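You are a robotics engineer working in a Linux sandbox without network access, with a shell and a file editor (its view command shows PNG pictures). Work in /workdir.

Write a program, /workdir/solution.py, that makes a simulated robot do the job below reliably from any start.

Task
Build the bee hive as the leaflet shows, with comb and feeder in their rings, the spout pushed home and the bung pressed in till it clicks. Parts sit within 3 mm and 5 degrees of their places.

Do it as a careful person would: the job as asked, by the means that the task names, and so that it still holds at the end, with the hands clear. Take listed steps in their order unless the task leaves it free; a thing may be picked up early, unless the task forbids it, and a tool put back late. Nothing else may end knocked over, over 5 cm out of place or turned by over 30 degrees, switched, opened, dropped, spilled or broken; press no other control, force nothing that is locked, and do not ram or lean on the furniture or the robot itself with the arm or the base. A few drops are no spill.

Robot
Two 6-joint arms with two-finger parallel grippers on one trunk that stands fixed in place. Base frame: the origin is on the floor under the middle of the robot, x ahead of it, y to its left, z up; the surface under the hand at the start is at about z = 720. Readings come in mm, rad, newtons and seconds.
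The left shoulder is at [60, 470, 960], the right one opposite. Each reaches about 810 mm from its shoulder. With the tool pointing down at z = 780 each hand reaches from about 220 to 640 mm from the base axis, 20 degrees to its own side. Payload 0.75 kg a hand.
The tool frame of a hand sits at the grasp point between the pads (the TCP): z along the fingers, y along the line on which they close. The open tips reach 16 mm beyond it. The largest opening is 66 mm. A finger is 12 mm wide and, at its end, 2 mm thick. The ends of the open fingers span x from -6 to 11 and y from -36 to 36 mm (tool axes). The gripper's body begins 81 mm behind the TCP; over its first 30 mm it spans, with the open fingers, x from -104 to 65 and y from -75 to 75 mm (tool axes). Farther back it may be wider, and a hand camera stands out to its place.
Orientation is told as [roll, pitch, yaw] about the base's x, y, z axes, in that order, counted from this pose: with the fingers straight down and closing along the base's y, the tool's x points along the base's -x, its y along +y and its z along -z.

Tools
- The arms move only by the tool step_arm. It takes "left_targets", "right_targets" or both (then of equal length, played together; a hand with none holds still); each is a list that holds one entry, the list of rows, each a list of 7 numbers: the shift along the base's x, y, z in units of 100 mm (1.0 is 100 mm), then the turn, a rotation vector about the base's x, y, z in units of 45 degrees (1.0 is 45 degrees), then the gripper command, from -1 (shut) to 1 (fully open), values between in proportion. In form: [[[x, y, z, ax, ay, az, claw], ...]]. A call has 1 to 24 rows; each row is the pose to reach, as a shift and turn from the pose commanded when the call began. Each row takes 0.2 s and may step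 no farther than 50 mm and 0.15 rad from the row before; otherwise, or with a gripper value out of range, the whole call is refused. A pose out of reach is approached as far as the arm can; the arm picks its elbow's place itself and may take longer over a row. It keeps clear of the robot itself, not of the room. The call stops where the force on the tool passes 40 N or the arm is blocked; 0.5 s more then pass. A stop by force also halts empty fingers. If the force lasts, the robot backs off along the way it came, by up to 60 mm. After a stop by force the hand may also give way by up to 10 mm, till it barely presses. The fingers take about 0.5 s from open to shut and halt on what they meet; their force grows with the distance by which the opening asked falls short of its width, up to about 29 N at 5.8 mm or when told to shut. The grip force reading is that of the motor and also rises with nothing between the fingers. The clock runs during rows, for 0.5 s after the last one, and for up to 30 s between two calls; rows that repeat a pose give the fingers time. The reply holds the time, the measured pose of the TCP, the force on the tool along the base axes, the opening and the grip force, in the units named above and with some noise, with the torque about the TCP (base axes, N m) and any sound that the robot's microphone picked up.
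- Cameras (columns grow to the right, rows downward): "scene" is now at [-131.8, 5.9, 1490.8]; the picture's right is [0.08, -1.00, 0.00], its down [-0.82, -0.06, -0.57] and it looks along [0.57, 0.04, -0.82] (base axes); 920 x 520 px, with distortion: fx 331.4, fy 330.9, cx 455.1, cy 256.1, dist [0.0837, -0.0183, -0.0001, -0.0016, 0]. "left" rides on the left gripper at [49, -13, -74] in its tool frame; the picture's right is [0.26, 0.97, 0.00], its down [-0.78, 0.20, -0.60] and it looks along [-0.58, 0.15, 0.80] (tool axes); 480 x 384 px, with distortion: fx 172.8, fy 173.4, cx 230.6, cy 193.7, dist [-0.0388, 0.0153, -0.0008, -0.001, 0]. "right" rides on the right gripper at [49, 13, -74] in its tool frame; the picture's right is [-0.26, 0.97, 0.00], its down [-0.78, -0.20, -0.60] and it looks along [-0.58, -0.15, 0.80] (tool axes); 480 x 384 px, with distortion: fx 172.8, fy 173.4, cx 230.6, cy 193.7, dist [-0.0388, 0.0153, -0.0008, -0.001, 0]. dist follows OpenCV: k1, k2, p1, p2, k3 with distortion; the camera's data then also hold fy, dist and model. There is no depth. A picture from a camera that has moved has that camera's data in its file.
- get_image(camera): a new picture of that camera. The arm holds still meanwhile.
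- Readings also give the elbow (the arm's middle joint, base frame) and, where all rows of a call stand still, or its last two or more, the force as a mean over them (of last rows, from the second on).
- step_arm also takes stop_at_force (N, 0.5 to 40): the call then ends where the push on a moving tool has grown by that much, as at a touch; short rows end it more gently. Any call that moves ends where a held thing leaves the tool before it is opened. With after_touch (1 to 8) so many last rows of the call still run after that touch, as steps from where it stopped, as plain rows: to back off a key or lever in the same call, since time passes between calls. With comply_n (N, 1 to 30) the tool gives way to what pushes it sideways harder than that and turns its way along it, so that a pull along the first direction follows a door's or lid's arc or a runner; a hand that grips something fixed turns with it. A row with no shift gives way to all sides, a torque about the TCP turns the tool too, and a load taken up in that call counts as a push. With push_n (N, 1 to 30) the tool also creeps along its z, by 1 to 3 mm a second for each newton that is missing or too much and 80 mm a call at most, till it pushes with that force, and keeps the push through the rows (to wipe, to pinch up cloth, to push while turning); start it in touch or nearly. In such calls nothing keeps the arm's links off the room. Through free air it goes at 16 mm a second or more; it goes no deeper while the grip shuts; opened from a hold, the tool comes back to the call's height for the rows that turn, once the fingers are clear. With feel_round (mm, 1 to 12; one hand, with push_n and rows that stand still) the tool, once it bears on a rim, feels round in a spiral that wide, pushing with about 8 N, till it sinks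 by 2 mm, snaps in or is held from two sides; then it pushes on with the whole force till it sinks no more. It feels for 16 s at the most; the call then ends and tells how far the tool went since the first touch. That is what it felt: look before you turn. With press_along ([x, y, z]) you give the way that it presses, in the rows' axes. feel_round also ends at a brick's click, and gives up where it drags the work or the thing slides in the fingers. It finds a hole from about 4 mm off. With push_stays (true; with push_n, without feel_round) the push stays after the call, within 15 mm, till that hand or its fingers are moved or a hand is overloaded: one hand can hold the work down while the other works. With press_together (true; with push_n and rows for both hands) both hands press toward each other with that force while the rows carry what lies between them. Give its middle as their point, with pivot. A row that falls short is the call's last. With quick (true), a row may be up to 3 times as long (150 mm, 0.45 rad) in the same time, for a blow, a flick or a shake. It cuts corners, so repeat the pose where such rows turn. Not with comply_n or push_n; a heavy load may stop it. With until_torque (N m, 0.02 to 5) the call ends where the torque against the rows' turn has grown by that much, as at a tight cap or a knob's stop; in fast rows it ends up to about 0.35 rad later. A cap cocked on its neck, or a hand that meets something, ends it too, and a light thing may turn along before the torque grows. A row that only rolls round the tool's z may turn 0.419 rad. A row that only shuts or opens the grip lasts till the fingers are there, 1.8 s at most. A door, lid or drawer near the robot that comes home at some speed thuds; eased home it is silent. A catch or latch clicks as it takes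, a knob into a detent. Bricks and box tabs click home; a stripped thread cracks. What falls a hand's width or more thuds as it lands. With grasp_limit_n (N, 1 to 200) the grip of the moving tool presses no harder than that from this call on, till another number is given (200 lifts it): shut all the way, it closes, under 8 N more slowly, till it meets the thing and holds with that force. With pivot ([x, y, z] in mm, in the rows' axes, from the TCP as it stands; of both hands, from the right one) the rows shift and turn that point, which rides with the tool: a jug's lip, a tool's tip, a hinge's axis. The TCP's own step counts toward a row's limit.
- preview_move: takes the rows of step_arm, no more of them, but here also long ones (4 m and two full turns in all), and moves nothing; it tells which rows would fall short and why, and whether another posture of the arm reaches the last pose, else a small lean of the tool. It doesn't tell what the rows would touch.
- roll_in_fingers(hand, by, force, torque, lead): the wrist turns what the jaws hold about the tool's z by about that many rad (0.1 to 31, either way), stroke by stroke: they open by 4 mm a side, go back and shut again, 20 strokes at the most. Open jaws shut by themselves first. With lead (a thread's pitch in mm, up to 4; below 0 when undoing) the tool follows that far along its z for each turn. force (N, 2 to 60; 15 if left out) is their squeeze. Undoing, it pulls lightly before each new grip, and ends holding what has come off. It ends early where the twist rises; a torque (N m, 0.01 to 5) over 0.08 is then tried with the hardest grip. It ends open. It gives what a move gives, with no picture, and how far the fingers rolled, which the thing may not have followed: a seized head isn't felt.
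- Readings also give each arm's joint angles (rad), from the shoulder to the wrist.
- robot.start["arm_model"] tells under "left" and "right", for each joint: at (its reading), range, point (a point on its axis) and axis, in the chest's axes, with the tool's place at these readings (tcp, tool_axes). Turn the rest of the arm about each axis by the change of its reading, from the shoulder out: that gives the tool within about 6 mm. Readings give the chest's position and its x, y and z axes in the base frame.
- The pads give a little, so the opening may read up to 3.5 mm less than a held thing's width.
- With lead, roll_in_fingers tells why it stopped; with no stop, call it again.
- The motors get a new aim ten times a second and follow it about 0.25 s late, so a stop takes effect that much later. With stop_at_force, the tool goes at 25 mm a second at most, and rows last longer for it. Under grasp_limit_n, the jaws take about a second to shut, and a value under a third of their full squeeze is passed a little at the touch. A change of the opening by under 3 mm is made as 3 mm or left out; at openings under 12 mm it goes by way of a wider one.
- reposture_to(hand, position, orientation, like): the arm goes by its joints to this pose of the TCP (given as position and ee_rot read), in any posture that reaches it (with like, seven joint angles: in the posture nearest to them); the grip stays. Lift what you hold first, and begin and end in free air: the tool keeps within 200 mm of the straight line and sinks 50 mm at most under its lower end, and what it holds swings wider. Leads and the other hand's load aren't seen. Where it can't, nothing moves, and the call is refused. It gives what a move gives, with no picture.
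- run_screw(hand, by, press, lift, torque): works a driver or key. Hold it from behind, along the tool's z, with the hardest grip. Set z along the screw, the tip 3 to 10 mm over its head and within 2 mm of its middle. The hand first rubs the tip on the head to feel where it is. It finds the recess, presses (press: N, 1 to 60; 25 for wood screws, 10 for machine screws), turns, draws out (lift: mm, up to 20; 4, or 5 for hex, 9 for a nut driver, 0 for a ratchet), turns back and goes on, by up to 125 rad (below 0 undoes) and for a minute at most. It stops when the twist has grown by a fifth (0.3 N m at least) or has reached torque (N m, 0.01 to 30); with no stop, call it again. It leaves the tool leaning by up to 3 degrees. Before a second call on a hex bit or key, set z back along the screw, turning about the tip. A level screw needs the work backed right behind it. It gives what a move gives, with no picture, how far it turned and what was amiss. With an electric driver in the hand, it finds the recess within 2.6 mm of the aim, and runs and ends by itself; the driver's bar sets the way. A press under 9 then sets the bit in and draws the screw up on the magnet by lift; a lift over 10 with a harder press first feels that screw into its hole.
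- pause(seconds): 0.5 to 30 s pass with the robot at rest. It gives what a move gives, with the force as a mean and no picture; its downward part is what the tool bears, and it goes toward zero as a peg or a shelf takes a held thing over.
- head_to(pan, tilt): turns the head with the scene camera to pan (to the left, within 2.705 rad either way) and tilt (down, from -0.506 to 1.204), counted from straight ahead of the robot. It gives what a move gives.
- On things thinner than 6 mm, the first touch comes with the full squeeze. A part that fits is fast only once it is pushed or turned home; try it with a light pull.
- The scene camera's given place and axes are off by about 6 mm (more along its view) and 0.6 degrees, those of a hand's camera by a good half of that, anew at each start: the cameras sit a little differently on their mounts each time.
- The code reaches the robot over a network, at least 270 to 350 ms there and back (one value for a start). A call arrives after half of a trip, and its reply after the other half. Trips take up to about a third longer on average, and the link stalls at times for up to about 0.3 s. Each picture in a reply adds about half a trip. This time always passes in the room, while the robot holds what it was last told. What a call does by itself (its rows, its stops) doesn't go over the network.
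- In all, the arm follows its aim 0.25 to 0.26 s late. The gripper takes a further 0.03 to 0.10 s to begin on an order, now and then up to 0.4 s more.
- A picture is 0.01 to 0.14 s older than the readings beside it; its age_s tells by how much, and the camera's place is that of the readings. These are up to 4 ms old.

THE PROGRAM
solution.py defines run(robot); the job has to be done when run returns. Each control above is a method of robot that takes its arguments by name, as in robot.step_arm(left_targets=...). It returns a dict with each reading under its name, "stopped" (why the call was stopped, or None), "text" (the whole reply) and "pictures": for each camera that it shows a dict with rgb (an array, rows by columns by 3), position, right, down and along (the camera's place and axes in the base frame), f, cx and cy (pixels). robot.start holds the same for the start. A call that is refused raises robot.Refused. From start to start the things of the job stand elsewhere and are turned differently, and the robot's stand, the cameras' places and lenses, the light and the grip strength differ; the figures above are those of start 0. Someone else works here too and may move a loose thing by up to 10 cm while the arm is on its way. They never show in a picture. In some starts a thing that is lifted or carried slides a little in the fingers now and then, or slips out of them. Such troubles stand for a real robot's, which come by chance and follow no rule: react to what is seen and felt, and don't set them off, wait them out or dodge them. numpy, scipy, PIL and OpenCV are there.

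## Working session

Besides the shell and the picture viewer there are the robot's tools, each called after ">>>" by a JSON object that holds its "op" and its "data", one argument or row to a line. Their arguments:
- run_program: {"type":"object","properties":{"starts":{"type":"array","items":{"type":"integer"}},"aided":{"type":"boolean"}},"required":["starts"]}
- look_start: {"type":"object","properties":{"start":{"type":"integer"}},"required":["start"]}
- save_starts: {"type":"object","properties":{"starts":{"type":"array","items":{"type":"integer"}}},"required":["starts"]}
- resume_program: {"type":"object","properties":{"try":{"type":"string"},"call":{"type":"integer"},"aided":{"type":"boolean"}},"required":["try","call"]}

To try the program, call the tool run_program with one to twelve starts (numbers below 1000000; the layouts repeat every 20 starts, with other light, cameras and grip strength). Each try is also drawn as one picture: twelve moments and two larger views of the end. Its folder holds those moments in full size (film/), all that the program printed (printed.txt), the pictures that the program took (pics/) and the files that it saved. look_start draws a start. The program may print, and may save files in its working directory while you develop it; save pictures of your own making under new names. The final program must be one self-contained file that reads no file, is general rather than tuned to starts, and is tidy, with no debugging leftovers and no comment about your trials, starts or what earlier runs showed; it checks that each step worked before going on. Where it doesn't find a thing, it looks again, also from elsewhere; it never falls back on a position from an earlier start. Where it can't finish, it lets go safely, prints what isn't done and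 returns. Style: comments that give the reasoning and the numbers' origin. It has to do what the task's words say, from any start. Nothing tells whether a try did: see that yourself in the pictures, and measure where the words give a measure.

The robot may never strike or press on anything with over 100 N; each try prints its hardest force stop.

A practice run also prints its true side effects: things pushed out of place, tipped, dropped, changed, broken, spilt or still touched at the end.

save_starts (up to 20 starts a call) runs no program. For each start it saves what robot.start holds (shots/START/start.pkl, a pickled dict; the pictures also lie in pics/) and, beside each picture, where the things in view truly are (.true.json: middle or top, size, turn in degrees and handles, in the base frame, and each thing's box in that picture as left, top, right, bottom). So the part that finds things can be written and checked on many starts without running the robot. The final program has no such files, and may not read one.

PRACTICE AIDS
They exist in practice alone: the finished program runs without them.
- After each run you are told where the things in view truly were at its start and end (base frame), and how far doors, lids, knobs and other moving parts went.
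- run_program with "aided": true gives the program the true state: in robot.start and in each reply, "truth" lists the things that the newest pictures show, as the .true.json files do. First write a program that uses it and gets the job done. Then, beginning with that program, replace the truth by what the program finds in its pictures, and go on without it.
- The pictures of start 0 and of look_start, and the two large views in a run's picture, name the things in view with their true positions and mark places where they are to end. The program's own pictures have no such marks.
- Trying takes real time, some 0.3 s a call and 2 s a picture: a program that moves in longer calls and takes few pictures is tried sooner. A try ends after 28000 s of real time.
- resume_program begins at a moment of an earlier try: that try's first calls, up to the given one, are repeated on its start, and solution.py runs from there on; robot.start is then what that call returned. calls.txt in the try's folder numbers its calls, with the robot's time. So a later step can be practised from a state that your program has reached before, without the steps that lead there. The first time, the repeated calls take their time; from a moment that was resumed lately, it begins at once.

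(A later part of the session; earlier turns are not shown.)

```bash
cd /workdir; sed -n 481,1013p src/g_job.py | head -c 29000
```

```text
        def handy(T):
            return self.plan(name, ways, goals, before, here=T)

        def can_stand_up(T):
            return self.plan(name, ways, alike(name, T @ inv(shape.rests[1]) @ shape.rests[0]), 25 * Z, here=T)

        for _ in range(4):
            self.make_room(name, ways)
            plan = self.plan(name, ways, goals, before)
            if plan:
                return plan
            stopovers = [(self.free_places(name), handy)]
            if shape.round:
                stopovers.append((self.free_places(name, rest=shape.rests[1]), can_stand_up))
                rests = [shape.rests[1]] * bool(world.pose(name)[2, 2] < -0.7) + [world.rest(name)]
                stopovers += [(self.free_places(name, rest=rest),) for rest in rests]
            elif not world.aloft(name):
                stopovers.insert(0, ([[world.pose(name) @ turn(Z, angle) for angle in (90, 180, 270)]], handy))
            if not any(self.relocate(name, *stopover) for stopover in stopovers):
                break
            self.make_sure_of(name)
        raise Setback(f'no way to bring the {name} to its place')

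    # -- the floor

    def site(self):
        """Where the floor is to lie: between the boards, near the table's front edge.

        There both arms reach the top of the hive. The entrance faces the left
        shoulder, so that this arm pushes the spout straight away from itself.
        """
        centre = np.mean([self.world.pose(board)[:3, 3] for board in BOARDS], 0) - 80 * X
        return shift(*centre[:2], TABLE_Z) @ turn(Z, heading(SHOULDER['left'] - centre) + 90)

    def clear_site(self):
        """Sets the small parts aside that lie in the floor's way or next to the site."""
        site = self.site()
        way = np.linspace(apply(self.world.pose('floor'), SHAPES['floor'].centre), site[:3, 3], 8)
        keep_off = np.vstack([way, apply(site, -45 * Y)])
        for name in ('feeder', 'bung', 'comb'):
            if name in self.fallen:
                self.make_sure_of(name)
            if norm(keep_off - self.world.pose(name)[:3, 3]).min() < 112 + SHAPES[name].radius:
                self.make_sure_of(name)
                if not self.relocate(name, self.free_places(name, keep_off)):
                    raise Setback(f'no better place for the {name}')

    def plan_drag(self, goal):
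        """The hand, grasp and course that bring the floor nearest to the goal."""
        world, shape = self.world, SHAPES['floor']
        here, middle = world.pose('floor'), shift(*shape.centre)
        A, B = here @ middle, goal @ middle
        way, angle = B[:3, 3] - A[:3, 3], wrap(heading(B[:3, 0]) - heading(A[:3, 0]))
        solids = Solids(world.groups(('floor', *SIDES)))
        skin = np.vstack([box_edges(solid, 12)[:, :3] for solid in shape.solids[-2:]])
        turns = [angle * share for share in (1, 0.75, 0.5, 0.3, 0.15, 0)]
        turns += [-np.sign(angle) * step for step in (90, 60, 30)] if abs(angle) > 120 else []
        courses = []
        for share, degrees in itertools.product((1, 0.5, 0), turns):
            left = (1 - share) * norm(way) + min(abs(wrap(angle - degrees)), 170) * 0.9
            course = [shift(*share * way * min(1, 1.5 * s)) @ A @ turn(Z, degrees * s) @ inv(middle)
                      for s in np.linspace(0, 1, 13)]
            rooms = [solids.distance(apply(T, skin)).min() for T in course]
            if (share or degrees) and min(rooms) > min(5, rooms[0] - 0.5):
                courses.append((left, course))
        starts = [(side, G) for side, G in itertools.product(SIDES, grasps('floor'))
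                  if self.strain(side, [inverse(side, here @ G @ shift(0, 0, -55))]) < np.inf]
        for _, course in sorted(courses, key=first):
            options = []
            for side, G in starts:
                path = [inverse(side, T @ G) for T in course[::2]]
                cost = self.strain(side, path)
                if cost < 2 and np.abs(np.diff(path, axis=0)).max() < 0.9:
                    options.append((cost + 4 * (1 + G[2, 2]), side, G, path))
            for _, side, G, path in sorted(options, key=first)[:40]:
                if self.clearance(side, path, self.obstacles(side, ['floor', *SIDES]), FULL_OPENING) > 10:
                    return side, G, course
        raise Setback('no way to move the floor')

    def lay_floor(self):
        """Drags the floor to the site by its ring, in as many grasps as the turn takes."""
        world, goal = self.world, self.site()
        for _ in range(6):
            self.make_sure_of('floor')
            offset, degrees = miss('floor', world.pose('floor'), goal)
            if norm(offset) < 15 and degrees < 8:
                return
            side, G, course = self.plan_drag(goal)
            # The ring is only 4 mm narrower than the open fingers, and 5 mm high.
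            T = self.reach(side, 'floor', G, FULL_OPENING, near=10, tolerance=0.8)
            self.slide(side, shift(0, 0, -1.5) @ T, 4, free=False)
            self.shut(side, 'floor', width_of('floor', G))
            world.attach('floor', side, spread(1, 1))
            poses = [T @ G for T in course]
            self.drive(side, [q for A, B in zip(poses, poses[1:]) for q in straight(side, A, B, 25)], False, 1)
            self.grip(side, FULL_OPENING)
            world.attach('floor', None, spread(3, (2, 2, 8)))
            world.stand('floor')
            self.inspected.discard('floor')
            self.lift(side, 40)
            self.inspect('floor', side)
        raise Setback('the floor does not get to its place')

    # -- building

    def watch(self, side, name, goal, tools):
        """Puts this hand's camera where it sees the part go in, clear of the other's poses."""
        world, worker = self.world, other_side(side)
        more = [group for T in tools for group in arm_solids(worker, inverse(worker, T), world.opening[worker] + 13.5)]
        more += [(goal @ shift(0, 0, z), SHAPES[name].solids) for z in (0, 45)]
        screen = Solids(more[:3] + world.groups((name, *SIDES)))
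        skin, mount = apply(goal @ shift(0, 0, 5), SHAPES[name].skin[::3]), world.local[f'{side} camera']

        def cost(q, _):
            return 6 * screen.hide(skin, (forward(side, q) @ mount)[:3, 3]).mean() ** 2

        q = self.viewpoint(side, apply(goal, SHAPES[name].centre),
                           np.array([130, 160, 200, 240]) + SHAPES[name].radius, AROUND,
                           (50, 60, 40) if name == 'feeder' else (30, 40, 20), cost, more)
        if q is None:
            raise NoWay(f'no view of the place for the {name}')
        self.travel(side, q, FULL_OPENING)
        self.find_hive(side)

    def seat(self, name):
        """Where the part belongs, turned as near to how it is as serves equally well."""
        base, T = SEATS[name]
        return nearest(name, self.world.pose(name), self.world.pose(base) @ T)

    def to_go(self, name):
        return (inv(self.seat(name)) @ self.world.pose(name))[:3, 3]

    def sticks(self, name):
        """Whether a push fit is in its hole, so that a pull would take the hive along."""
        if name not in ('spout', 'bung') or SEATS[name][0] not in self.built:
            return False
        offset, degrees = miss(name, self.world.pose(name), self.seat(name))
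        return -4 < offset[2] < {'spout': SPOUT_SHANK + 0.5, 'bung': BUNG_SHANK - 3}[name] \
            and norm(offset[:2]) < 6 and degrees < 15

    def seated(self, name):
        """Whether the estimate has a part in its seat.

        Pegs and rings allow no in-between: a part that is down is in its place, and one
        that misses stands some 5 mm too high. So the limits across can be generous.
        """
        offset, degrees = miss(name, self.world.pose(name), self.seat(name))
        across, angle = (4.5, 7) if SHAPES[name].round else (7, 4.5)
        return abs(offset[2]) < 2.7 and norm(offset[:2]) < across and degrees < angle

    def tool_at(self, name, depth, rise=0):
        """The tool's pose that holds the part so far before its seat."""
        return shift(0, 0, rise) @ self.seat(name) @ shift(0, 0, depth) @ inv(self.world.local[name])

    def fetch(self, name):
        """Brings a part before its seat, with the other hand watching. Gives the carrying hand."""
        world, base, before = self.world, SEATS[name][0], BEFORE[name]
        goal = self.seat(name) @ shift(0, 0, 4 * (name == 'bung'))      # the fingers don't follow it home
        plan = self.make_handy(name, alike(name, goal), before * goal[:3, 2])
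        side, G, goal = plan.side, plan.grasp, plan.goal
        seat, watcher = inv(world.pose(base)) @ goal, other_side(side)
        self.pick(name, plan)
        tools = [goal @ shift(0, 0, z) @ G for z in (0, GUIDE[name], before)]

        def carry():
            self.travel(side, inverse(side, world.pose(base) @ seat @ shift(0, 0, before) @ G))

        try:    # the hive is best seen before the part hides it
            self.watch(watcher, name, goal, tools)
            carry()
        except NoWay:
            self.park(watcher)
            carry()
            self.watch(watcher, name, goal, tools)
        world.slip(name, 1.5)
        if not self.see(side, name) | self.see(watcher, name):
            raise Setback(f'the {name} is not to be seen in the hand')
        return side

    def touch(self, side, name, lead):
        """Lowers a part 4 mm into its guide. If it stands on top, that presses but lightly.

        Gives by how much it has landed aside. The arm errs alike each time, so
        the next try aims off by the lead.
        """
        self.slide(side, shift(*lead) @ self.tool_at(name, GUIDE[name] + 5), 4)
        self.see(other_side(side), name)
        self.slide(side, shift(*lead) @ self.tool_at(name, GUIDE[name] - 4), 2, free=False)
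        return (self.world.pose(name) - self.seat(name))[:3, 3] * (1, 1, 0)

    def rub(self, side, name, reach):
        """Strokes a part round its seat while the arm's spring bears on it, so that it drops in."""
        T, seat = self.world.pose(name), self.seat(name)
        middle = np.r_[(seat - T)[:2, 3], 50 * rotvec(seat[:3, :3] @ T[:3, :3].T)[2]]
        point = self.world.local[name][:3, 3]
        self.command(side, [stroked(side, self.aim[side], point, middle + stroke) for stroke in spiral(reach)])
        self.world.slip('floor', reach / 2)

    def look_again(self, side, name):
        """Measures a held part anew, as it may have slid; tells whether the watching hand saw it."""
        self.world.slip(name, 1.5)
        self.world.slip('floor', 1.5)
        return self.see(other_side(side), name)

    def draw_back(self, side, name):
        self.lift(side, GUIDE[name] + 15 - self.to_go(name)[2])
        self.see(side, name)
        self.see(other_side(side), name)

    def lower(self, side, name):
        """Puts a part that fits loosely into its ring or onto its pegs."""
        on_top, lead = GUIDE[name] - 2.3, 0 * Z
        for _ in range(5):
            lead = lead - 0.7 * self.touch(side, name, lead)
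            for reach in (3.5, 6):
                if self.to_go(name)[2] > on_top:
                    self.rub(side, name, reach)
            if self.to_go(name)[2] < on_top:
                self.slide(side, self.tool_at(name, -1.5), 3, free=False)
                if self.to_go(name)[2] > 1.5:
                    self.slide(side, self.tool_at(name, -3), free=False)
                    self.rub(side, name, 2.5)
            self.look_again(side, name)
            if self.seated(name):
                return
            self.draw_back(side, name)
        raise Setback(f'the {name} does not go into its place')

    def push_backed(self, side):
        """Pushes the held spout on while the other hand's shut fingertips back the hive from behind."""
        world, helper = self.world, other_side(side)
        view, inward = world.joints(helper), -self.seat('spout')[:3, 2]
        # At the spout's height, or the frame would tip. The fingers taper, so they have to lean well back.
        choices = [grasp((0, HALF + 4, HOLE_Z), azimuth, lean) @ shift(0, 0, -8)
                   for azimuth in range(0, 360, 15) for lean in LEANS if abs(lean) > 25]
        plan = self.plan('blue frame', choices, sides=[helper], width=0)
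        if not plan:
            raise NoWay('no hand to back the hive with')
        T = world.pose('blue frame') @ plan.grasp
        self.travel(helper, inverse(helper, shift(*15 * inward) @ T @ shift(0, 0, -15)), 0)
        self.slide(helper, shift(*6 * inward) @ T, 8)
        self.slide(helper, T, 3, free=False)
        poses = {hand: world.pose(hand) for hand in SIDES}
        # By turns, so that the two pushes never differ by more than friction takes up.
        for hand, force in ((side, 5), (helper, 8), (side, 13), (side, 5), (helper, 0), (side, 0)):
            self.press(hand, poses[hand], force, inward if hand == side else -inward)
        self.slide(helper, shift(*20 * inward) @ world.pose(helper) @ shift(0, 0, -40))
        self.travel(helper, view, FULL_OPENING)

    def start_spout(self, side):
        """Sets the spout's nose into the entrance, where it sticks.

        It has to come within 0.7 mm, finer than the arm can aim. So it is drawn
        down the wall in a zigzag of 0.6 mm pitch, while the arm's spring bears on it.
        The light hive gives way to a push, so a miss feels like a hit. But if the
        nose is in, the hive follows when the hand draws back.
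        """
        world, watcher, heights = self.world, other_side(side), np.linspace(3.6, -1.8, 10).repeat(2)

        def move(way):
            self.slide(side, shift(*way * self.seat('spout')[:3, 2]) @ world.pose(side), 2, free=False)

        def measure():
            world.loosen('floor', spread((2, 6, 0), (0, 0, 2)))
            self.find_hive(watcher)

        for _ in range(5):
            self.slide(side, self.tool_at('spout', SPOUT_SHANK + 4, heights[0]), 4)
            self.see(side, 'spout')
            self.slide(side, self.tool_at('spout', SPOUT_SHANK - 4, heights[0]), 2, free=False)
            across = 2.5 * self.seat('spout')[:3, 1] * (1, 1, 0)
            self.wiggle(side, [self.tool_at('spout', SPOUT_SHANK - 6.5 + 0.7 * height, height) for height in heights],
                        world.pose('spout')[:3, 3], itertools.cycle([across, across, -across, -across]))
            measure()
            with contextlib.suppress(NoWay):
                self.push_backed(side)
            move(7)
            measure()
            if self.sticks('spout'):
                move(-3)
                return measure()
        raise Setback('the spout does not find the entrance')

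    def start_bung(self, side):
        """Sets the bung into its hole, with no more force than the pads are sure to pass on.

        Pressed or rubbed on the rim it would tip in the fingers, so a miss is lifted and aimed anew.
        """
        self.clicked, lead = False, 0 * Z
        for _ in range(8):
            aside = self.touch(side, 'bung', lead)
            T, lead = self.world.pose(side), lead - 0.7 * aside
            for force in (5, 11, 0) if norm(aside) < 2.2 else ():
                if force < 10 or self.to_go('bung')[2] < BUNG_SHANK - 3:
                    self.press(side, T, force)
            self.look_again(side, 'bung')
            if self.clicked or self.sticks('bung'):
                return
            self.draw_back(side, 'bung')
            if miss('bung', self.world.pose('bung'), self.seat('bung'))[1] > 15:
                break
        raise Setback('the bung does not find its hole')

    def push_bung(self):
        """Presses on the bung's head with the shut fingertips, ever harder till it clicks."""
        world = self.world
        top = SEATS['bung'][1][2, 3] + BUNG_H + max(self.to_go('bung')[2], 0)
        choices = [tiptoe((0, 0, top), azimuth, lean) for azimuth in AROUND for lean in LEANS[1:-1]]
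        side, G = self.access('lid', choices, ignore=['bung'], width=0)
        T = self.reach(side, 'lid', G, 0, near=8)
        self.slide(side, shift(0, 0, -2) @ T, 4, free=False)
        for force in range(12, 34, 3):
            # The click comes 2 mm before the end. At a reading of 40 N the robot would stop.
            clicked = self.clicked
            self.press(side, T, force, reach=2.5 * (force > 12))
            if clicked or self.reply[f'{side}_wrist_force'][2] > 34:
                break
        self.press(side, T, 0)
        self.lift(side, 45)
        self.grip(side, FULL_OPENING)
        if not self.clicked:
            raise Setback('the bung has not clicked')
        world.put('bung', 'lid', SEATS['bung'][1], spread((0.5, 0.5, 1.5), 1))
        self.look_over('bung', [side])

    def look_over(self, name, sides):
        """Measures a part where it was let go. The first hand is right over it, and may shade it."""
        self.world.slip('floor', 1)
        if not any([self.see(side, name) for side in sides]):
            self.park(sides[0])
            self.watch(other_side(sides[0]), name, self.seat(name), [])
            if not self.see(other_side(sides[0]), name):
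                raise Setback(f'the {name} is not to be seen in its place')

    def release(self, side, name):
        self.let_go(side, name, SEATS[name][0], BEFORE[name] + 5)
        self.look_over(name, (side, other_side(side)))

    def draw_spout(self):
        """Slides the spout back, since the chocks beside it leave no room for a deep grasp."""
        world = self.world
        if norm((world.pose('spout') - self.chocks)[:3, 3]) > 10:
            return
        # The chocks reach up to its axis. The tips rest on them, and pinch lightly.
        ways = [inv(IN_CHOCKS) @ tiptoe((-8, 0, 12), azimuth, lean) for azimuth in (0, 180) for lean in LEANS]
        self.make_room('spout', ways, 10)
        side, G = self.access('spout', ways, width=10)
        T = self.reach(side, 'spout', G, 29, near=14, tolerance=0.9)
        self.slide(side, shift(0, 0, -2) @ T, 4, free=False)
        self.shut(side, 'spout', 22, force=10)
        world.attach('spout', side, spread(0.5, 1))
        axis = world.pose('spout')[:3, 2]
        aim = goal = shift(*17 * axis) @ T
        for _ in range(3):      # the tips' friction on the chocks holds the hand back
            self.slide(side, aim, 4, free=False)
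            short = (goal - world.pose(side))[:3, 3] @ axis
            if short < 2.5:
                break
            aim = shift(*short * axis) @ aim
        self.let_go(side, 'spout', None)
        world.loosen('spout', spread(3, 2))
        world.stand('spout')

    def push_spout(self):
        """Pushes the spout home with one finger while the other backs the wall from inside.

        So the light hive bears no net force and stays where it is.
        """
        world = self.world
        home = HALF - INNER + SPOUT_LENGTH - SPOUT_SHANK
        width = home + max(self.to_go('spout')[2], 0)
        choices = [grasp((0, 6 - INNER - FULL_OPENING / 2, HOLE_Z), azimuth, lean)
                   for azimuth in (0, 180) for lean in LEANS]
        side, G = self.access('blue frame', choices, ignore=['spout'], width=width)
        T = self.reach(side, 'blue frame', G, FULL_OPENING, near=28)
        # The inner finger goes down along the wall, for the outer one to clear the spout.
        inward = world.pose('floor')[:3, 1]
        self.slide(side, shift(*-7 * inward) @ T @ shift(0, 0, -28), 3, free=False)
        self.slide(side, shift(*-7 * inward) @ T, 6, free=False)
        for span in (width, home):      # the hand keeps midway between the wall and the spout's end
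            self.slide(side, shift(*((FULL_OPENING - span) / 2 - 6) * inward) @ T, 2, free=False)
            self.grip(side, 0)
        left = world.opening[side] - home
        if left < -5:
            raise Setback('the spout is not in the entrance')
        world.put('spout', 'blue frame', SEATS['spout'][1] @ shift(0, 0, max(left, 0)), spread((0.5, 0.5, 1.5), 1))
        self.grip(side, min(home + left + 12, FULL_OPENING))
        self.lift(side, 70)
        world.loosen('floor', spread((3, 3, 0), (0, 0, 2)))
        self.look_over('spout', [side])

    def confirm(self, name):
        """Takes in that a part sits in its seat, if what was seen allows it."""
        world, (base, seat) = self.world, SEATS[name]
        if not self.seated(name):
            raise Setback(f'the {name} is not seated')
        world.attach(name, base, spread(0, 0))
        seat = nearest(name, world.local[name], seat)

        def measure():
            T, J = world.relative(base, name)
            return twist(inv(T) @ seat), J

        play = 1.2 if name in ('comb', 'feeder') else 0.5
        world.update(measure, spread((play, play, 0.2), (0.2, 0.2, 90 if SHAPES[name].round else 0.5)))
        self.built.append(name)

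    def place(self, name):
        self.make_sure_of(name)
        if name == 'spout':
            if not self.sticks(name):
                self.draw_spout()
                side = self.fetch(name)
                self.start_spout(side)
                self.release(side, name)
            self.push_spout()
        elif name == 'bung':
            if not self.sticks(name):
                side = self.fetch(name)
                self.start_bung(side)
                self.release(side, name)
            self.push_bung()
        elif not self.seated(name):
            side = self.fetch(name)
            self.lower(side, name)
            self.release(side, name)
            if name == 'blue frame':    # only its entrance tells whether it faces the right way
                self.park(other_side(side))
                self.inspect(name, side)
        self.confirm(name)

    # -- the whole

    def drop(self, name):
        """Takes in that a part has left the fingers: it lies on the hive or on the table below."""
        world = self.world
        world.attach(name, None, spread(3, 3))
        self.mistrust(name)
        if SEATS[name][0] in ('floor', *self.built) and norm(self.to_go(name)[:2]) < 15:
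            world.local[name] = self.seat(name) @ shift(0, 0, GUIDE[name] / 2)
        else:
            F = world.footprint(name)
            self.lay_out(name, shift(*F[:2, 3], TABLE_Z + BOARD_H / 2) @ turn(Z, heading(F[:3, 0])) @ world.rest(name))

    def put_back(self, side, name):
        """Sets a held part down where it came from, but rather on the table than on the hive.

        If no place is in reach, it is set on whatever lies below.
        """
        world, source = self.world, self.source[name]
        if 'frame' in name and 4 < world.opening[side] < 12:       # it hangs by a peg
            pad = apply(inv(world.local[name]), PAD[:3, 3])
            peg = np.sign(pad[0]) * PEG_X, 0, 2 * SHAPES[name].half[2] - PEG_H / 2
            world.put(name, side, world.local[name] @ shift(*pad - peg), spread(3, 8, shift(*peg)))
        with contextlib.suppress(NoWay):
            self.lift(side, 40)
            self.park(other_side(side))
        goals = [goal for poses in self.free_places(name) for T in poses for goal in alike(name, T)]
        for goal in [source] + goals if source[2, 3] < TABLE_Z + FLOOR_H else goals + [source]:
            with contextlib.suppress(NoWay):
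                return self.set_down(side, name, goal)
        self.sink(side)
        self.drop(name)
        self.grip(side, min(world.opening[side] + 14, FULL_OPENING))
        self.lift(side, 40)

    def free_hands(self):
        """After a setback: puts back what is still held, opens the fingers and draws off."""
        world = self.world
        for side in SIDES:
            name = self.held(side)
            if self.asked[side] > 0:
                continue
            self.take(self.robot.pause(seconds=0.5))
            if name in SEATS and world.opening[side] < 4:
                self.drop(name)
            elif name in SEATS and not self.sticks(name):
                self.put_back(side, name)
                continue
            elif name:
                world.attach(name, None, spread(4, 4))
            self.grip(side, min(world.opening[side] + 14, FULL_OPENING))
            self.lift(side, 40)
        for name in set(world.parts()) - {*self.built, *BOARDS}:
            if world.parent[name]:
                world.attach(name, None, spread(4, 4))

    def steps(self):
        """The steps in their order, each with what it is to bring about."""
        return [('finding the parts', self.survey), ('making room', self.clear_site),
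                ('the floor', self.lay_floor)] + [
            (f'the {name}', functools.partial(self.place, name)) for name in SEATS]

    def begin(self):
        self.take(self.robot.head_to(pan=0.0, tilt=0.8))
        for side in SIDES:
            self.world.track(self.picture(side), side)

    def attempt(self, step):
        """Does a step, after a setback from a fresh look; tells whether it got done."""
        self.shunned = []
        for _ in range(ATTEMPTS):
            try:
                self.free_hands()
                self.overview()
                step()
                return True
            except Exception as setback:    # whatever it was, the hands have to be freed
                print(f'Setback: {setback}')
                self.inspected.clear()
                self.shunned.append({side: self.world.joints(side) for side in SIDES})
                for side in SIDES:      # a false fit may have misled the estimate
                    self.world.loosen(f'{side} offset', np.diag(0.1 * OFFSET) ** 2)
        return False

    def withdraw(self):
        """Leaves with empty hands, as far as the way is clear."""
        for action in [self.free_hands] * 2 + [functools.partial(self.park, side) for side in SIDES]:
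            try:
                action()
            except Exception as setback:
                print(f'Setback: {setback}')


def run(robot):
    job = Job(robot)
    job.begin()
    steps = job.steps()
    while steps and job.attempt(steps[0][1]):
        steps.pop(0)
    job.withdraw()
    print('Not done: ' + ', '.join(map(first, steps)) if steps else 'The hive is built.')
```

```bash
cd /workdir/dev; cat ed.py mk.py wrap.py mock.sh; cat k42.py; cat lib.py | head -120
```

```text
def sub(f,a,b,n=1):
    p='/workdir/'+(f if '/' in f else 'src/'+f); s=open(p).read(); assert s.count(a)>=1 and (n==0 or s.count(a)==n),(f,s.count(a),a[:60]); open(p,'w').write(s.replace(a,b))
def span(f,a,b,new):
    p='/workdir/'+(f if '/' in f else 'src/'+f); s=open(p).read(); i=s.index(a); j=s.index(b,i) if b else len(s); open(p,'w').write(s[:i]+new+s[j:])
"""mk.py [last step] [run first-step] [exp.py]: builds solution.py with the dev wrapper"""
import sys,glob,pickle,base64,zlib
src=''.join(open(f).read() for f in sorted(glob.glob('/workdir/src/[a-z]_*.py')))
exp=open('/workdir/dev/'+sys.argv.pop()).read() if sys.argv[-1].endswith('.py') and len(sys.argv)>1 else ''
last=int(sys.argv[1]) if len(sys.argv)>1 else 99; first=0; state=''; call=0
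if len(sys.argv)>2:
    first=int(sys.argv[3]); d=glob.glob(f'/workdir/runs/{sys.argv[2]}*')[0]
    e=[e for e in pickle.load(open(d+'/log.pkl','rb')) if e['kind']=='state' and e['step']==first][0]
    state=base64.b64encode(zlib.compress(e['state'])).decode(); call=e['n']; print('resume',d.split('/')[-1],'call',call)
open('/workdir/solution.py','w').write(src+exp+f'\nLAST={last}; FIRST={first}; CALL0={call}; STATE={state!r}\n'+open('/workdir/dev/wrap.py').read())


# ======== development wrapper
import sys, pickle, time, traceback, base64, zlib
np.set_printoptions(precision=2, suppress=True, linewidth=200)
LOG = []; NOTE = []; CALLS = [CALL0]
def note(*a):
    NOTE.append('[%d] ' % CALLS[0] + ' '.join(('%.2f' % x) if isinstance(x, float) else str(x) for x in a))
class Tap:
    def __init__(s, r): s.r = r; s.start = r.start; s.Refused = r.Refused
    def __getattr__(s, k):
        f = getattr(s.r, k)
        def g(**kw):
            rep = f(**kw); CALLS[0] += 1
            LOG.append(dict(kind='call', n=CALLS[0], f=k, kw=kw, rep={a: b for a, b in rep.items() if a != 'pictures'}))
            if k == 'get_image': LOG[-1]['pic'] = {a: b for a, b in rep['pictures'][kw['camera']].items() if a != 'rgb'}
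            for l in rep['text'].split('\n'):
                if any(w in l.lower() for w in ('sound', 'click', 'thud', 'heard', 'microph')): note('SOUND', l[:200])
            if rep.get('stopped'): note('STOPPED', rep['stopped'])
            return rep
        return g
def _spy(cls, name, after):
    f = getattr(cls, name)
    def g(self, *a, **k):
        r = f(self, *a, **k); after(self, r, *a, **k); return r
    setattr(cls, name, g)
_last = {}
_spy(Sight, 'fit', lambda s, r, *a: r[3] >= _last.get('met', 0) and _last.update(met=r[3], T=r[0], share=s.edges(r[0])[1], score=s.match(r[0], 0)[0]))
_upd = World.update
def upd(self, measure, R, gate=np.inf):
    r, H = measure(); _last['chi'] = float(r @ np.linalg.solve(H @ self.P @ H.T + R, r)); _last['r'] = r
    return _upd(self, measure, R, gate)
World.update = upd
_trk = World.track
def trk(self, pic, name, *a):
    _last.clear(); LOG.append(dict(kind='track', n=CALLS[0], name=name, cam=pic.camera, world=pickle.dumps(self.__dict__)))
    ok = _trk(self, pic, name, *a); r = _last.get('r', np.zeros(6)); LOG[-1].update(ok=ok, T=_last.get('T'))
    note('  track', pic.camera, name, 'ok' if ok else 'FAIL', 'met %.2f sc %.2f sh %.2f chi %.0f' % (_last['met'], _last['score'], _last['share'], _last.get('chi', -1)), 'r', np.round(r[:3], 1), np.round(r[3:] / DEG, 1))
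    return ok
World.track = trk
_spy(World, 'search', lambda s, r, pic, name, *a, **k: note('  search', pic.camera, name, [(round(float(x), 2), F[:3, 3].round().tolist(), round(F[2, 2])) for x, F in r[:2]]))
_spy(Rig, 'settle', lambda s, r, side, T, *a, **k: note('  settle', side, r, (s.world.pose(side)[:3, 3] - T[:3, 3]).round(1)))
_spy(Rig, 'grip', lambda s, r, side, *a, **k: note('grip', side, a, s.world.opening[side], s.reply[side + '_gripper_force']))
_spy(Rig, 'press', lambda s, r, side, T, f, *a, **k: note('  press', side, f, (s.world.pose(side) - T)[:3, 3].round(1), s.reply.get(side + '_mean force')))
_spy(Job, 'plan', lambda s, r, name, *a, **k: r and 'here' not in k and note('plan', name, r.side, float(r.cost), 'G', r.grasp[:3, 3].round(), 'z', r.grasp[:3, 2], 'goal', r.goal[:3, 3].round()))
_spy(Job, 'plan_drag', lambda s, r, *a: note('drag', r[0], 'z', r[1][:3, 2], 'to', r[2][-1][:3, 3].round(), heading(r[2][0][:3, 0]), heading(r[2][-1][:3, 0])))
_spy(Job, 'to_go', lambda s, r, name: (NOTE[-1].endswith(str(r.round(1))) or note('  to_go', name, r.round(1))))
_miss = miss
def miss(name, T, goal):
    r = _miss(name, T, goal); note('  miss', name, r[0].round(1), float(r[1])); return r
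_drv = Rig.drive
def drv(self, side, path, *a, **k):
    e = dict(kind='drive', n=CALLS[0], side=side, q0=self.world.q[side].copy(), aim0=self.aim[side].copy(), trim=self.trim[side].copy(), path=path - self.world.error(side), held=self.held(side), free=(a[0] if a else k.get('free', True)))
    try: return _drv(self, side, path, *a, **k)
    finally: e.update(q1=self.world.q[side].copy(), aim1=self.aim[side].copy()); LOG.append(e)
Rig.drive = drv
_cmd = Rig.command
def cmd(self, side, commands, *a, **k):
    e = dict(kind='cmd', n=CALLS[0], side=side, q0=self.world.q[side].copy(), aim=self.aim[side].copy(), trim=self.trim[side].copy(), commands=np.array(commands), held=self.held(side))
    try: return _cmd(self, side, commands, *a, **k)
    finally: e['q1'] = self.world.q[side].copy(); LOG.append(e)
Rig.command = cmd
_sb = Setback.__init__
def sb(self, *a): note('SETBACK', *a); Exception.__init__(self, *a)
Setback.__init__ = sb
def _guard(f):
    def g(*a, **k):
        try: return f(*a, **k)
        except Setback: raise
        except Exception: note('CRASH', traceback.format_exc()[-1200:]); raise
    return g
for _n in ('free_hands', 'overview', 'survey', 'clear_site', 'lay_floor', 'place'): setattr(Job, _n, functools.wraps(getattr(Job, _n))(_guard(getattr(Job, _n))))
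_steps = Job.steps
def steps(self):
    out = []
    for i, (nm, f) in enumerate(_steps(self)):
        def g(f=f, i=i):
            if i > LAST: raise KeyboardInterrupt
            LOG.append(dict(kind='state', n=CALLS[0], step=i, state=pickle.dumps({k: (v.__dict__ if k == 'world' else v) for k, v in self.__dict__.items() if k not in ('robot', 'reply')})))
            note('=== step', i, getattr(f, '__name__', None) or f.args, 't=%.0f cpu=%.0f' % (self.reply['t'], time.process_time())); return f()
        if i >= FIRST: out.append((nm, g))
    return out
Job.steps = steps
if STATE:
    def init(self, robot):
        d = pickle.loads(zlib.decompress(base64.b64decode(STATE))); w = World(); w.__dict__ = d.pop('world'); self.__dict__.update(d); self.world = w; self.robot = robot; self.reply = robot.start
    Job.__init__ = init; Job.begin = lambda s: None
    _ov = Job.overview
    Job.overview = lambda s: _ov(s) if CALLS[0] > CALL0 else None
_run = run
def run(robot):
    t0 = time.time()
    try: _run(Tap(robot))
    except KeyboardInterrupt: pass
    except Exception: note(traceback.format_exc()[-1500:] if not isinstance(sys.exc_info()[1], Setback) else 'END ' + str(sys.exc_info()[1]))
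    open('notes.txt', 'w').write('\n'.join(NOTE) + '\n'); pickle.dump(LOG, open('log.pkl', 'wb'))
    print('real %.0f s, cpu %.0f s, calls %d' % (time.time() - t0, time.process_time(), CALLS[0]), '|', NOTE[-1][-300:])
export OMP_NUM_THREADS=1 OPENBLAS_NUM_THREADS=1; python3 mock.py 0 1 2 3 4 5 6 7 8 9 > o1 2>&1 & sleep 1; python3 mock.py 10 11 12 13 14 15 16 17 18 19 > o2 2>&1; wait; cat o1 o2
"""overview on saved starts: which parts are found"""
from lib import *
class Fake(Job):
    def __init__(s,st):
        s.world=world_of(st); s.st=st; s.built=[]; s.inspected=set(); s.source={}; s.fallen=set()
    def park(s,side): pass
    def picture(s,cam):
        p=Picture(cam,s.st['pictures'][cam]); p.prepare(None); return p
starts=[int(a) for a in sys.argv[1:]]
for s in starts:
    st,tp=shot(s); j=Fake(st); j.overview(); w=j.world; bad=[]
    for n,T in tp.items():
        same=[m for m in w.parts() if m.split()[-1]==n.split()[-1] and ('yellow' in m)==('yellow' in n) and (m==n or 'yellow' in n or 'board' in n)]
        d=min([norm(apply(w.pose(m),SHAPES[m].centre)-apply(T,SHAPES[n].centre)) for m in same],default=np.nan)
        if not d<30:
            w.put('x' if 0 else n,None,T,spread(1,1)) if n not in w.local else None
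            share=w.sight(j.picture('scene'),n).edges(inv(w.pose('scene camera'))@T)[1]
            bad.append((n,round(d) if d==d else None,round(share,2)))
    print(s,bad,flush=True)
import glob,pickle,json,os,sys,time
src=''.join(open(f).read() for f in sorted(glob.glob('/workdir/src/[a-z]_*.py')))
open('/workdir/dev/built.py','w').write(src)
from built import *
from show import grid as montage
np.set_printoptions(precision=2,suppress=True,linewidth=170)
NAMES={'hive lid':'lid','blue brood frame':'blue frame','green riser frame':'green frame','yellow honey frame':'first yellow frame','hive floor':'floor','brood board':'first board','honey board':'second board','wax comb':'comb','orange feeder':'feeder','entrance spout':'spout','cork bung':'bung'}
def true_poses(things):
    out={}
    for t in things:
        n=NAMES.get(t['name'])
        if n is None: continue
        if n in out: n='second yellow frame'
        T=pose(p=t['centre'])@turn(Z,t['yaw'])
        if n=='spout': T=T@turn(X,90)@turn(Z,90)@shift(0,0,-22)
        else: T=T@shift(0,15 if n=='floor' else 0,-t['size'][2]/2)
        out[n]=T
    return out
def shot(s):
    st=pickle.load(open(f'/workdir/shots/{s}/start.pkl','rb'))
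    return st,true_poses(json.load(open(f'/workdir/shots/{s}/pics/000_scene.true.json'))['things'])
def overlay(pic,items,s=2,im=None):
    im=cv2.resize(pic.rgb[:,:,::-1].astype(np.uint8),None,fx=s,fy=s,interpolation=cv2.INTER_CUBIC) if im is None else im
    for sight,T in items:
        for u in pic.pixels(apply(T,sight.edges(T)[0][:,:3])): cv2.circle(im,tuple(int(round(a*8)) for a in (u+.5)*s-.5),6,(0,255,0),-1,cv2.LINE_AA,3)
    return im
def read_pose(rep,side):
    r,p,y=rep[side+'_ee_rot']; return pose(rot(Z*y)@rot(Y*p)@rot(X*r),rep[side+'_position'])@DOWN
def world_of(st):
    w=World()
    for side in SIDES:
        T=read_pose(st,side); w.read(side,inverse(side,T)); w.opening[side]=st[side+'_opening']
        w.put(side+' camera',side,inv(T)@Picture(side,st['pictures'][side]).told,spread(3,.35))
    return w
class Run:
    def __init__(s,run):
        s.dir=sorted(glob.glob(f'/workdir/runs/{run}*'))[0]; s.log=pickle.load(open(s.dir+'/log.pkl','rb'))
        calls=[e for e in s.log if e['kind']=='call' and 'pic' in e]
        files=[f for f in sorted(glob.glob(s.dir+'/pics/*.png'),key=lambda f:int(os.path.basename(f).split('_')[0])) if not os.path.basename(f).startswith('000_')]
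        files=files[len(files)-len(calls):]
        s.pics={e['n']:(e,f) for e,f in zip(calls,files)}
        s.tracks=[e for e in s.log if e['kind']=='track']
    def pic(s,n):
        e,f=s.pics[n]; p=Picture(e['kw']['camera'],dict(e['pic'],rgb=cv2.imread(f)[:,:,::-1])); n0=min(k for k,(e2,_) in s.pics.items() if e2['kw']['camera']==p.camera); p.prepare(None if n==n0 else s.pic(n0).cast); return p
    def world(s,e):
        w=World(); w.__dict__=pickle.loads(e['world']); return w
def crop(im,uv,s,size=400):
    c=(uv.min(0)+uv.max(0))/2*s; h=max((uv.max(0)-uv.min(0)).max()*s*.6,70)
    M=np.array([[size/2/h,0,size/2-c[0]*size/2/h],[0,size/2/h,size/2-c[1]*size/2/h]])
    return cv2.warpAffine(im,M,(size,size),flags=cv2.INTER_AREA)
def job_at(run,step,k=0):
    R=Run(run); e=[e for e in R.log if e['kind']=='state' and e['step']==step][k]
    d=pickle.loads(e['state']); j=Job.__new__(Job); w=World(); w.__dict__=d.pop('world'); j.__dict__.update(d); j.world=w; j.shunned=[]; j.__dict__.setdefault('casts',{}); return j
```

```bash
cd /workdir/dev; cat mock.py; cat sb.sh; cat n.sh; cat rq.py
```

```text
from lib import *
import built,traceback
from scipy.spatial.transform import Rotation as Rot
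def layout(s):
    st,W=shot(s)
    for c in ('left','right'):
        for n,T in true_poses(json.load(open(f'/workdir/shots/{s}/pics/000_{c}.true.json'))['things']).items():
            if n not in W and 'yellow' not in n: W[n]=T
    for n in W:
        if 'frame' in n or n=='lid': W[n][2,3]=np.clip(W[n][2,3],720,728)
    return st,W
class Fake:
    class Refused(Exception): pass
    def __init__(s,st): s.start=st; s.T={h:read_pose(st,h) for h in SIDES}; s.o={h:66. for h in SIDES}; s.t=0; s.n=0; s.width=10; s.pics=0; s.low=1e9
    def rep(s):
        r=dict(stopped=None,text='',heard='snap',t=s.t); s.n+=1
        for h in SIDES:
            r[h+'_position']=s.T[h][:3,3]; r[h+'_ee_rot']=Rot.from_matrix((s.T[h]@inv(DOWN))[:3,:3]).as_euler('xyz'); r[h+'_opening']=s.o[h]
            q=inverse(h,s.T[h]); r[h+'_joint angles']=np.insert(q,2,0); r[h+'_wrist_force']=r[h+'_mean force']=np.zeros(3); r[h+'_gripper_force']=0
        return r
    def head_to(s,**k): return s.rep()
    def pause(s,**k): return s.rep()
    def step_arm(s,**k):
        for h in SIDES:
            rows=k.get(h+'_targets')
            if rows:
                A=s.T[h]; last=A; assert len(rows[0])<=24
                for r in rows[0]:
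                    T=pose(rot(np.array(r[3:6])*45*DEG)@A[:3,:3],A[:3,3]+100*np.array(r[:3])); x=twist(inv(last)@T); assert norm(x[:3])<50 and norm(x[3:])<.15,x; last=T; s.t+=.2
                    assert -1<=r[6]<=1
                s.T[h]=last; o=(r[6]+1)*33; s.o[h]=s.width if o==0 else o; s.t+=.8
        return s.rep()
class Pic:
    def __init__(s,c): s.camera=c
class Si:
    def match(s,*a): return (1,None)
    def edges(s,*a): return ([0]*30,1)
def go(s,verbose=False):
    st,W=layout(s)
    if len(W)<12: print(s,'incomplete',set(SHAPES)-set(W))
    Rig.slack=lambda r,s,q:(np.zeros(6),np.full(6,1e-9)); bot=Fake(st)
    def pic(self,c): bot.pics+=1; return Pic(c)
    Rig.picture=pic; World.track=lambda *a:True; World.score=lambda *a:1; World.sight=lambda *a:Si(); World.stand=lambda *a:True
    job=Job(bot); job.world.put('scene camera',None,np.eye(4),spread(1,1))
    for n,T in W.items(): job.world.put(n,None,T,spread(1,1))
    job.world.search=lambda *a,**k:[]
    def reach(side,name,G,*a,**k):
        bot.width=46 if name=='blue frame' and job.world.parent[name] else 0 if job.world.parent[name] else width_of(name,G); out.append('%s:%s%d'%(name[:3] if 'yel' not in name else 'yel',side[0],np.degrees(np.arccos(min(1,-(job.world.pose(name)@G)[2,2]))).round())); return Job.reach(job,side,name,G,*a,**k)
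    def ss(side):
        job.slide(side,job.tool_at('spout',14))
        try: job.push_backed(side); out.append('back %.2f'%COST[-1])
        except NoWay as e: out.append('NOBACK %s'%e)
    job.start_spout=ss
    Rig.press=lambda *a,**k:None
    job.start_bung=lambda side:job.slide(side,job.tool_at('bung',4))
    job.reach=reach; out=[]; t0=time.time()
    extra(job,bot)
    for i,(_,step) in enumerate(job.steps()):
        nm=getattr(step,'args',[None])[0]
        if nm in SHAPES and nm not in W: job.world.put(nm,*SEATS[nm],spread(1,1)); job.built.append(nm); continue
        for n in SEATS:
            if n not in W: job.inspected.add(n)
        try: job.overview(); step()
        except Exception as e:
            out.append('FAIL %s %s'%(i,e if isinstance(e,Setback) and not verbose else traceback.format_exc()[-900:])); break
        if i==0: job.world.P*=1e-3
        if i>=int(os.environ.get('LAST',99)): break
    print(s,'cpu %.0f sim %.0f calls %d pics %d'%(time.time()-t0,bot.t,bot.n,bot.pics),' '.join(out),flush=True)
COST=[]
_plan=Job.plan
def plan(*a,**k):
    r=_plan(*a,**k); COST.append(r.cost if r else -1); return r
Job.plan=plan
def extra(job,bot): pass
if __name__=='__main__':
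    for s in map(int,sys.argv[1:]): go(s,len(sys.argv)==2)
#!/bin/bash
# sb.sh RUNGLOB: setbacks, without repeats
for d in /workdir/runs/$1*; do echo "$(basename $d): $(grep -E 'SETBACK|STOPPED|CRASH|INJECT' $d/notes.txt | grep -vE 'not reach so far|no room for the|injected' | sed 's/SETBACK //; s/; the commanded.*//' | uniq | head -${2:-14} | cut -c1-90 | tr '\n' ';')"; done
#!/bin/bash
# n.sh RUN [a b] [all]: notes without the successful tracks
f=$(ls -d /workdir/runs/$1*)/notes.txt
if [ "$4" = all ]; then grep -v " scene " $f; else grep -v "track scene" $f | grep -v "track.* ok " | grep -v "settle.*True" | grep -v "FAIL met 0.00"; fi | awk -F'[][]' -v a=${2:-0} -v b=${3:-9999} '$2>=a && $2<=b' | sed 's/ r \[0. 0. 0.\] \[0. 0. 0.\]//' | cut -c1-150
"""rq.py run n:name ... : crops round the best logged fit in each picture, plain and with the outline"""
from lib import *
R=Run(sys.argv[1]); tiles=[]
for a in sys.argv[2:]:
    n,_,nm=a.partition(':'); p=R.pic(int(n)); best=None
    for e in R.tracks:
        if e['n']==int(n) and nm in e['name'] and e['T'] is not None:
            w=R.world(e); si=w.sight(p,e['name']); s=si.match(e['T'],0)[0]
            if best is None or s>best[0]: best=(s,e,si)
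    s,e,si=best; T=e['T']; pts=p.pixels(apply(T,SHAPES[e['name']].skin))
    c=(pts.min(0)+pts.max(0))/2; h=max((pts.max(0)-pts.min(0)).max()*.8,25); size=320
    k=size/2/h; M=np.array([[k,0,size/2-c[0]*k],[0,k,size/2-c[1]*k]])
    im=cv2.warpAffine(p.rgb[:,:,::-1].astype(np.uint8),M,(size,size),flags=cv2.INTER_CUBIC); plain=im.copy()
    for u in p.pixels(apply(T,si.edges(T)[0][:,:3])): cv2.circle(im,tuple(int(round(x*8)) for x in M@np.r_[u,1]),9,(0,255,0),-1,cv2.LINE_AA,3)
    cv2.putText(im,f'{n} {p.camera} {s:.2f} {e["ok"]}',(4,16),0,.5,(255,255,255),1); tiles+=[plain,im]
while len(tiles)%4: tiles.append(tiles[0]*0)
cv2.imwrite('/workdir/dev/v.png',np.vstack([np.hstack(tiles[i:i+4]) for i in range(0,len(tiles),4)]))
```

```bash
cd /workdir/dev; cat > t.py <<'EOF'
from ed import *
sub('b_shapes.py',"IN_CHOCKS = SHAPES['spout'].rests[0]\n","""IN_CHOCKS = SHAPES['spout'].rests[0]
CHOCKS = shift(75.4, -87, BOARD_H) @ turn(Z, 90)      # they are fixed to the left board
""")
sub('b_shapes.py',"'wax': ((-109.7, 1.18, 4.5), (1.5, 0.2, 0.4))","'wax': ((-109.5, 1.25, 4.4), (1.5, 0.2, 0.4))")
sub('b_shapes.py',"'orange': ((-111, 2.1, 3.9), (2.5, 0.35, 0.4))","'orange': ((-111.3, 2.06, 3.75), (2.5, 0.35, 0.4))")
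sub('b_shapes.py',"'cork': ((-113.2, 0.92, 4.65), (1.8, 0.14, 0.45))","'cork': ((-112.5, 0.9, 4.6), (1.8, 0.14, 0.45))")
sub('b_shapes.py',"'straw': ((-106.7, 0.85, 4.7), (1.8, 0.14, 0.45))","'straw': ((-107, 0.9, 4.65), (2.3, 0.17, 0.5))")

sub('e_world.py','''    def search(self, picture, name, circles=(), fallen=False):
        """Like scan(), on the table. A fallen part may rest in any way, and on other parts.

        A flat one that slid off the hive may be on edge beside it.
        """
        shape, table = SHAPES[name], TABLE_Z + (name not in BOARDS) * BOARD_H / 2
        if not fallen:
            return''','''    def search(self, picture, name, circles=(), toppled=False, dropped=False):
        """Like scan(), on the table. A toppled part may rest in any way.

        A dropped one may also be on other parts, or on edge beside the hive if it is flat.
        """
        shape, table = SHAPES[name], TABLE_Z + (name not in BOARDS) * BOARD_H / 2
        if not (toppled or dropped):
            return''')
sub('e_world.py',"        for other in set(self.parts()) - {name}:\n            # The frames","        for other in set(self.parts()) - {name} if dropped else ():\n            # The frames")
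sub('e_world.py','''            if inside[0].min() > 10:
                return''','''            # A hollow frame has no hold under its middle, so at a corner it tips sooner.
            if inside[0].min() > 10 and (inside[0].sum() > 80 or name != 'blue frame'):
                return''')
sub('g_job.py','''        poses = [T for score, T in world.search(picture, name, circles, handled or shape.round)[:4] if score > FOUND]
''','''        poses = [T for score, T in world.search(picture, name, circles, shape.round, handled)[:4] if score > FOUND]
''')
sub('g_job.py','''        A round part may have toppled even untouched, and one that was dropped may
        lean on something. Such a pose has to fit a little better than the usual one.
''','''        Even untouched, a round part may have toppled and a flat one may lean over a
        board's edge. Such a pose has to fit a little better than the usual one.
''')
sub('g_job.py',"[0, 10] if handled else [0]","[0, 10] if handled or not shape.round else [0]")
sub('g_job.py','''                continue
            score = 0
            if name in world.local:
''','''                continue
            if name == 'spout' and name not in self.source:
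                self.expect_spout()
                continue
            score = 0
            if name in world.local:
''')
sub('g_job.py','''    def overview(self):
''','''    def expect_spout(self):
        """Half hidden by its chocks, the spout hardly shows from afar. So a closer look starts at them."""
        world = self.world
        if 'spout' not in world.local and all(board in world.local for board in BOARDS):
            board = max(BOARDS, key=lambda board: world.pose(board)[1, 3])
            world.put('spout', board, CHOCKS @ IN_CHOCKS, spread(3, 3))
            world.attach('spout', None, spread(0, 0))

    def overview(self):
''')
sub('g_job.py',"if not width - 5 < self.world","if not width - 4 < self.world")
sub('g_job.py',"'feeder': 33,","'feeder': 32,")
EOF
python3 t.py; python3 k42.py 200 208 274 266 250 203 204 205 > o1 2>&1 & python3 k42.py 210 211 212 213 214 215 216 217 > o2 2>&1; wait; cat o1 o2
grep -h "grip .* (0, " /workdir/runs/02[78]*/notes.txt /workdir/runs/036*/notes.txt | awk '{printf "%.0f\n", $(NF-1)}' | sort -n | uniq -c | tr '\n' ';'
```

```text
200 []
208 []
274 [('floor', 31, np.float64(1.0)), ('comb', 35, np.float64(0.44)), ('blue frame', 31, np.float64(1.0)), ('green frame', 32, np.float64(0.29)), ('first yellow frame', 30, np.float64(0.81)), ('second yellow frame', 34, np.float64(1.0)), ('lid', 37, np.float64(0.81))]
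266 []
250 []
203 []
204 []
205 []
210 []
211 []
212 [('comb', None, np.float64(0.49))]
213 []
214 []
215 []
216 []
217 []
      2 0;    118 17;     64 18;     67 20;     26 21;     52 26;      4 27;     15 30;      9 31;     22 32;      7 33;      1 34;      2 41;      1 44;      1 45;     12 46;     22 47;      5 48;      2 58;     18 59;     21 60;     11 61;     10 62;
```

```bash
cd /workdir/dev; grep -h "grip .* (0, " /workdir/runs/02[78]*/notes.txt /workdir/runs/036*/notes.txt | awk '$(NF-1)<23{printf "%.1f\n", $(NF-1)}' | sort -n | uniq -c | tr '\n' ';'
```

```text
      2 0.0;     16 17.3;    102 17.4;     29 17.5;     25 17.6;      4 17.7;      3 17.8;      1 17.9;      2 18.0;      3 20.0;      2 20.1;     27 20.2;      4 20.3;     10 20.4;     21 20.5;     15 20.6;     11 20.7;
```

```bash
cd /workdir/dev; cat > t.py <<'EOF'
from ed import *
sub('g_job.py',"'feeder': 32,","'feeder': 33,")
sub('g_job.py',"""        if not width - 4 < self.world.opening[side] < (51 if name == 'comb' else width + 3):    # any of its discs
""","""        # The pads give by up to 3.5 mm. The wider parts taper, and the comb may be held by any disc.
        least, most = width - (3.5 if width < 30 else 5), 51 if name == 'comb' else width + 3
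        if not least < self.world.opening[side] < most:
""")
EOF
python3 t.py; time bash mock.sh | cut -c1-220
```

```text
0 cpu 21 sim 547 calls 197 pics 102 fee:l0 flo:l10 com:l0 blu:l10 spo:l10 spo:l10 back 0.92 blu:l10 gre:l0 yel:r30 yel:r30 fee:l10 lid:r30 bun:r30 lid:l20
1 cpu 27 sim 539 calls 203 pics 105 bun:r0 flo:r20 com:l20 blu:l0 spo:l10 spo:l10 back 0.92 blu:r10 gre:l20 yel:r10 yel:r0 fee:r40 fee:r20 lid:r10 bun:r10 lid:r20
2 cpu 20 sim 498 calls 183 pics 99 flo:r10 com:l20 blu:l0 spo:l10 spo:l10 back 0.98 blu:r10 gre:l20 yel:r10 yel:r10 fee:r30 lid:r10 bun:r20 lid:r20
3 cpu 23 sim 528 calls 195 pics 102 bun:r0 flo:r20 com:l10 blu:l10 spo:l10 spo:l10 back 0.98 blu:r10 gre:l20 yel:r10 yel:r0 fee:r10 lid:r20 bun:r20 lid:r20
4 cpu 25 sim 541 calls 204 pics 105 fee:r0 bun:r0 flo:r0 com:l20 blu:l0 spo:l10 spo:l10 back 0.83 blu:r0 gre:l20 yel:r0 yel:r10 fee:r0 lid:r0 bun:r0 lid:r10
5 cpu 20 sim 517 calls 184 pics 99 flo:l10 com:l10 blu:l0 spo:l10 spo:l10 back 0.93 blu:l10 gre:l0 yel:r20 yel:r20 fee:r30 lid:r30 bun:r30 lid:l20
6 cpu 22 sim 532 calls 196 pics 102 bun:r0 flo:r20 com:l20 blu:l0 spo:l10 spo:l10 back 0.96 blu:r10 gre:l20 yel:r10 yel:r0 fee:r10 lid:r10 bun:r10 lid:r20
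7 cpu 21 sim 519 calls 189 pics 101 flo:r20 flo:r10 com:l20 blu:l20 spo:l10 spo:l10 back 0.98 blu:r10 gre:l20 yel:r10 yel:r0 fee:r10 lid:r10 bun:r20 lid:r20
8 cpu 28 sim 585 calls 213 pics 105 bun:r0 flo:r10 com:l30 blu:l30 spo:l10 spo:l10 back 0.88 blu:r0 gre:l30 yel:r0 yel:r0 fee:r40 fee:r20 lid:r10 bun:r10 lid:r10
9 cpu 22 sim 553 calls 202 pics 104 fee:r0 flo:l40 flo:r10 com:l20 blu:l0 spo:l10 spo:l10 back 0.98 blu:l10 gre:l20 yel:r0 yel:r0 fee:r20 lid:r20 bun:r20 lid:r20
10 cpu 24 sim 553 calls 204 pics 104 fee:r0 flo:r20 flo:r10 com:l20 blu:l0 spo:l10 spo:l10 back 0.98 blu:r10 gre:l0 yel:r10 yel:r10 fee:r10 lid:r10 bun:r20 lid:r20
11 cpu 20 sim 527 calls 194 pics 102 fee:r0 flo:r30 com:l20 blu:l20 spo:l10 spo:l10 back 0.98 blu:r10 gre:l20 yel:r10 yel:r0 fee:r10 lid:r20 bun:r40 lid:r20
12 cpu 20 sim 538 calls 197 pics 102 fee:r0 flo:r30 com:l40 blu:l30 spo:l10 spo:l10 back 0.89 blu:r0 gre:l30 yel:r0 yel:r0 fee:r0 lid:r0 bun:r10 lid:r10
13 cpu 22 sim 531 calls 194 pics 102 bun:r0 flo:r0 com:l40 blu:l40 spo:l10 spo:l15 back 0.81 blu:r0 gre:l40 yel:r0 yel:r0 fee:r0 lid:r0 bun:r0 lid:r0
14 cpu 21 sim 594 calls 216 pics 108 fee:l0 bun:r30 flo:l30 com:l10 blu:l0 spo:l10 spo:l10 back 1.12 blu:l10 gre:l20 yel:r30 yel:r30 fee:l20 lid:r0 lid:r40 bun:r40 lid:l30
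15 cpu 22 sim 520 calls 192 pics 102 bun:r0 flo:r10 com:l20 blu:l0 spo:l10 spo:l10 back 0.98 blu:r10 gre:l20 yel:r10 yel:r10 fee:r10 lid:r10 bun:r10 lid:r20
16 cpu 21 sim 535 calls 190 pics 100 flo:l20 com:l0 blu:l0 spo:l10 spo:l10 back 1.12 blu:l10 gre:l0 yel:r30 yel:r30 fee:r30 lid:r50 bun:l30 lid:l10
17 cpu 24 sim 528 calls 194 pics 102 bun:r0 flo:r10 com:l30 blu:l30 spo:l10 spo:l10 back 0.90 blu:r0 gre:l30 yel:r0 yel:r10 fee:r30 lid:r0 bun:r0 lid:r10
18 cpu 20 sim 529 calls 192 pics 99 flo:r0 com:l40 blu:l40 spo:l10 spo:l15 back 0.81 blu:r0 gre:r20 yel:r0 yel:r10 fee:r10 lid:r0 bun:r20 lid:r0
19 cpu 25 sim 584 calls 217 pics 107 fee:r0 bun:r30 flo:r30 flo:r10 com:l20 blu:l0 spo:l10 spo:l10 back 0.98 blu:r10 gre:l20 yel:r10 yel:r10 fee:r10 lid:r10 bun:r20 lid:r20
real	3m48.918s
user	7m23.637s
sys	0m0.098s
```

```bash
cd /workdir; cp -r src src_032; cd dev; python3 mk.py
```

```text
(no output)
```

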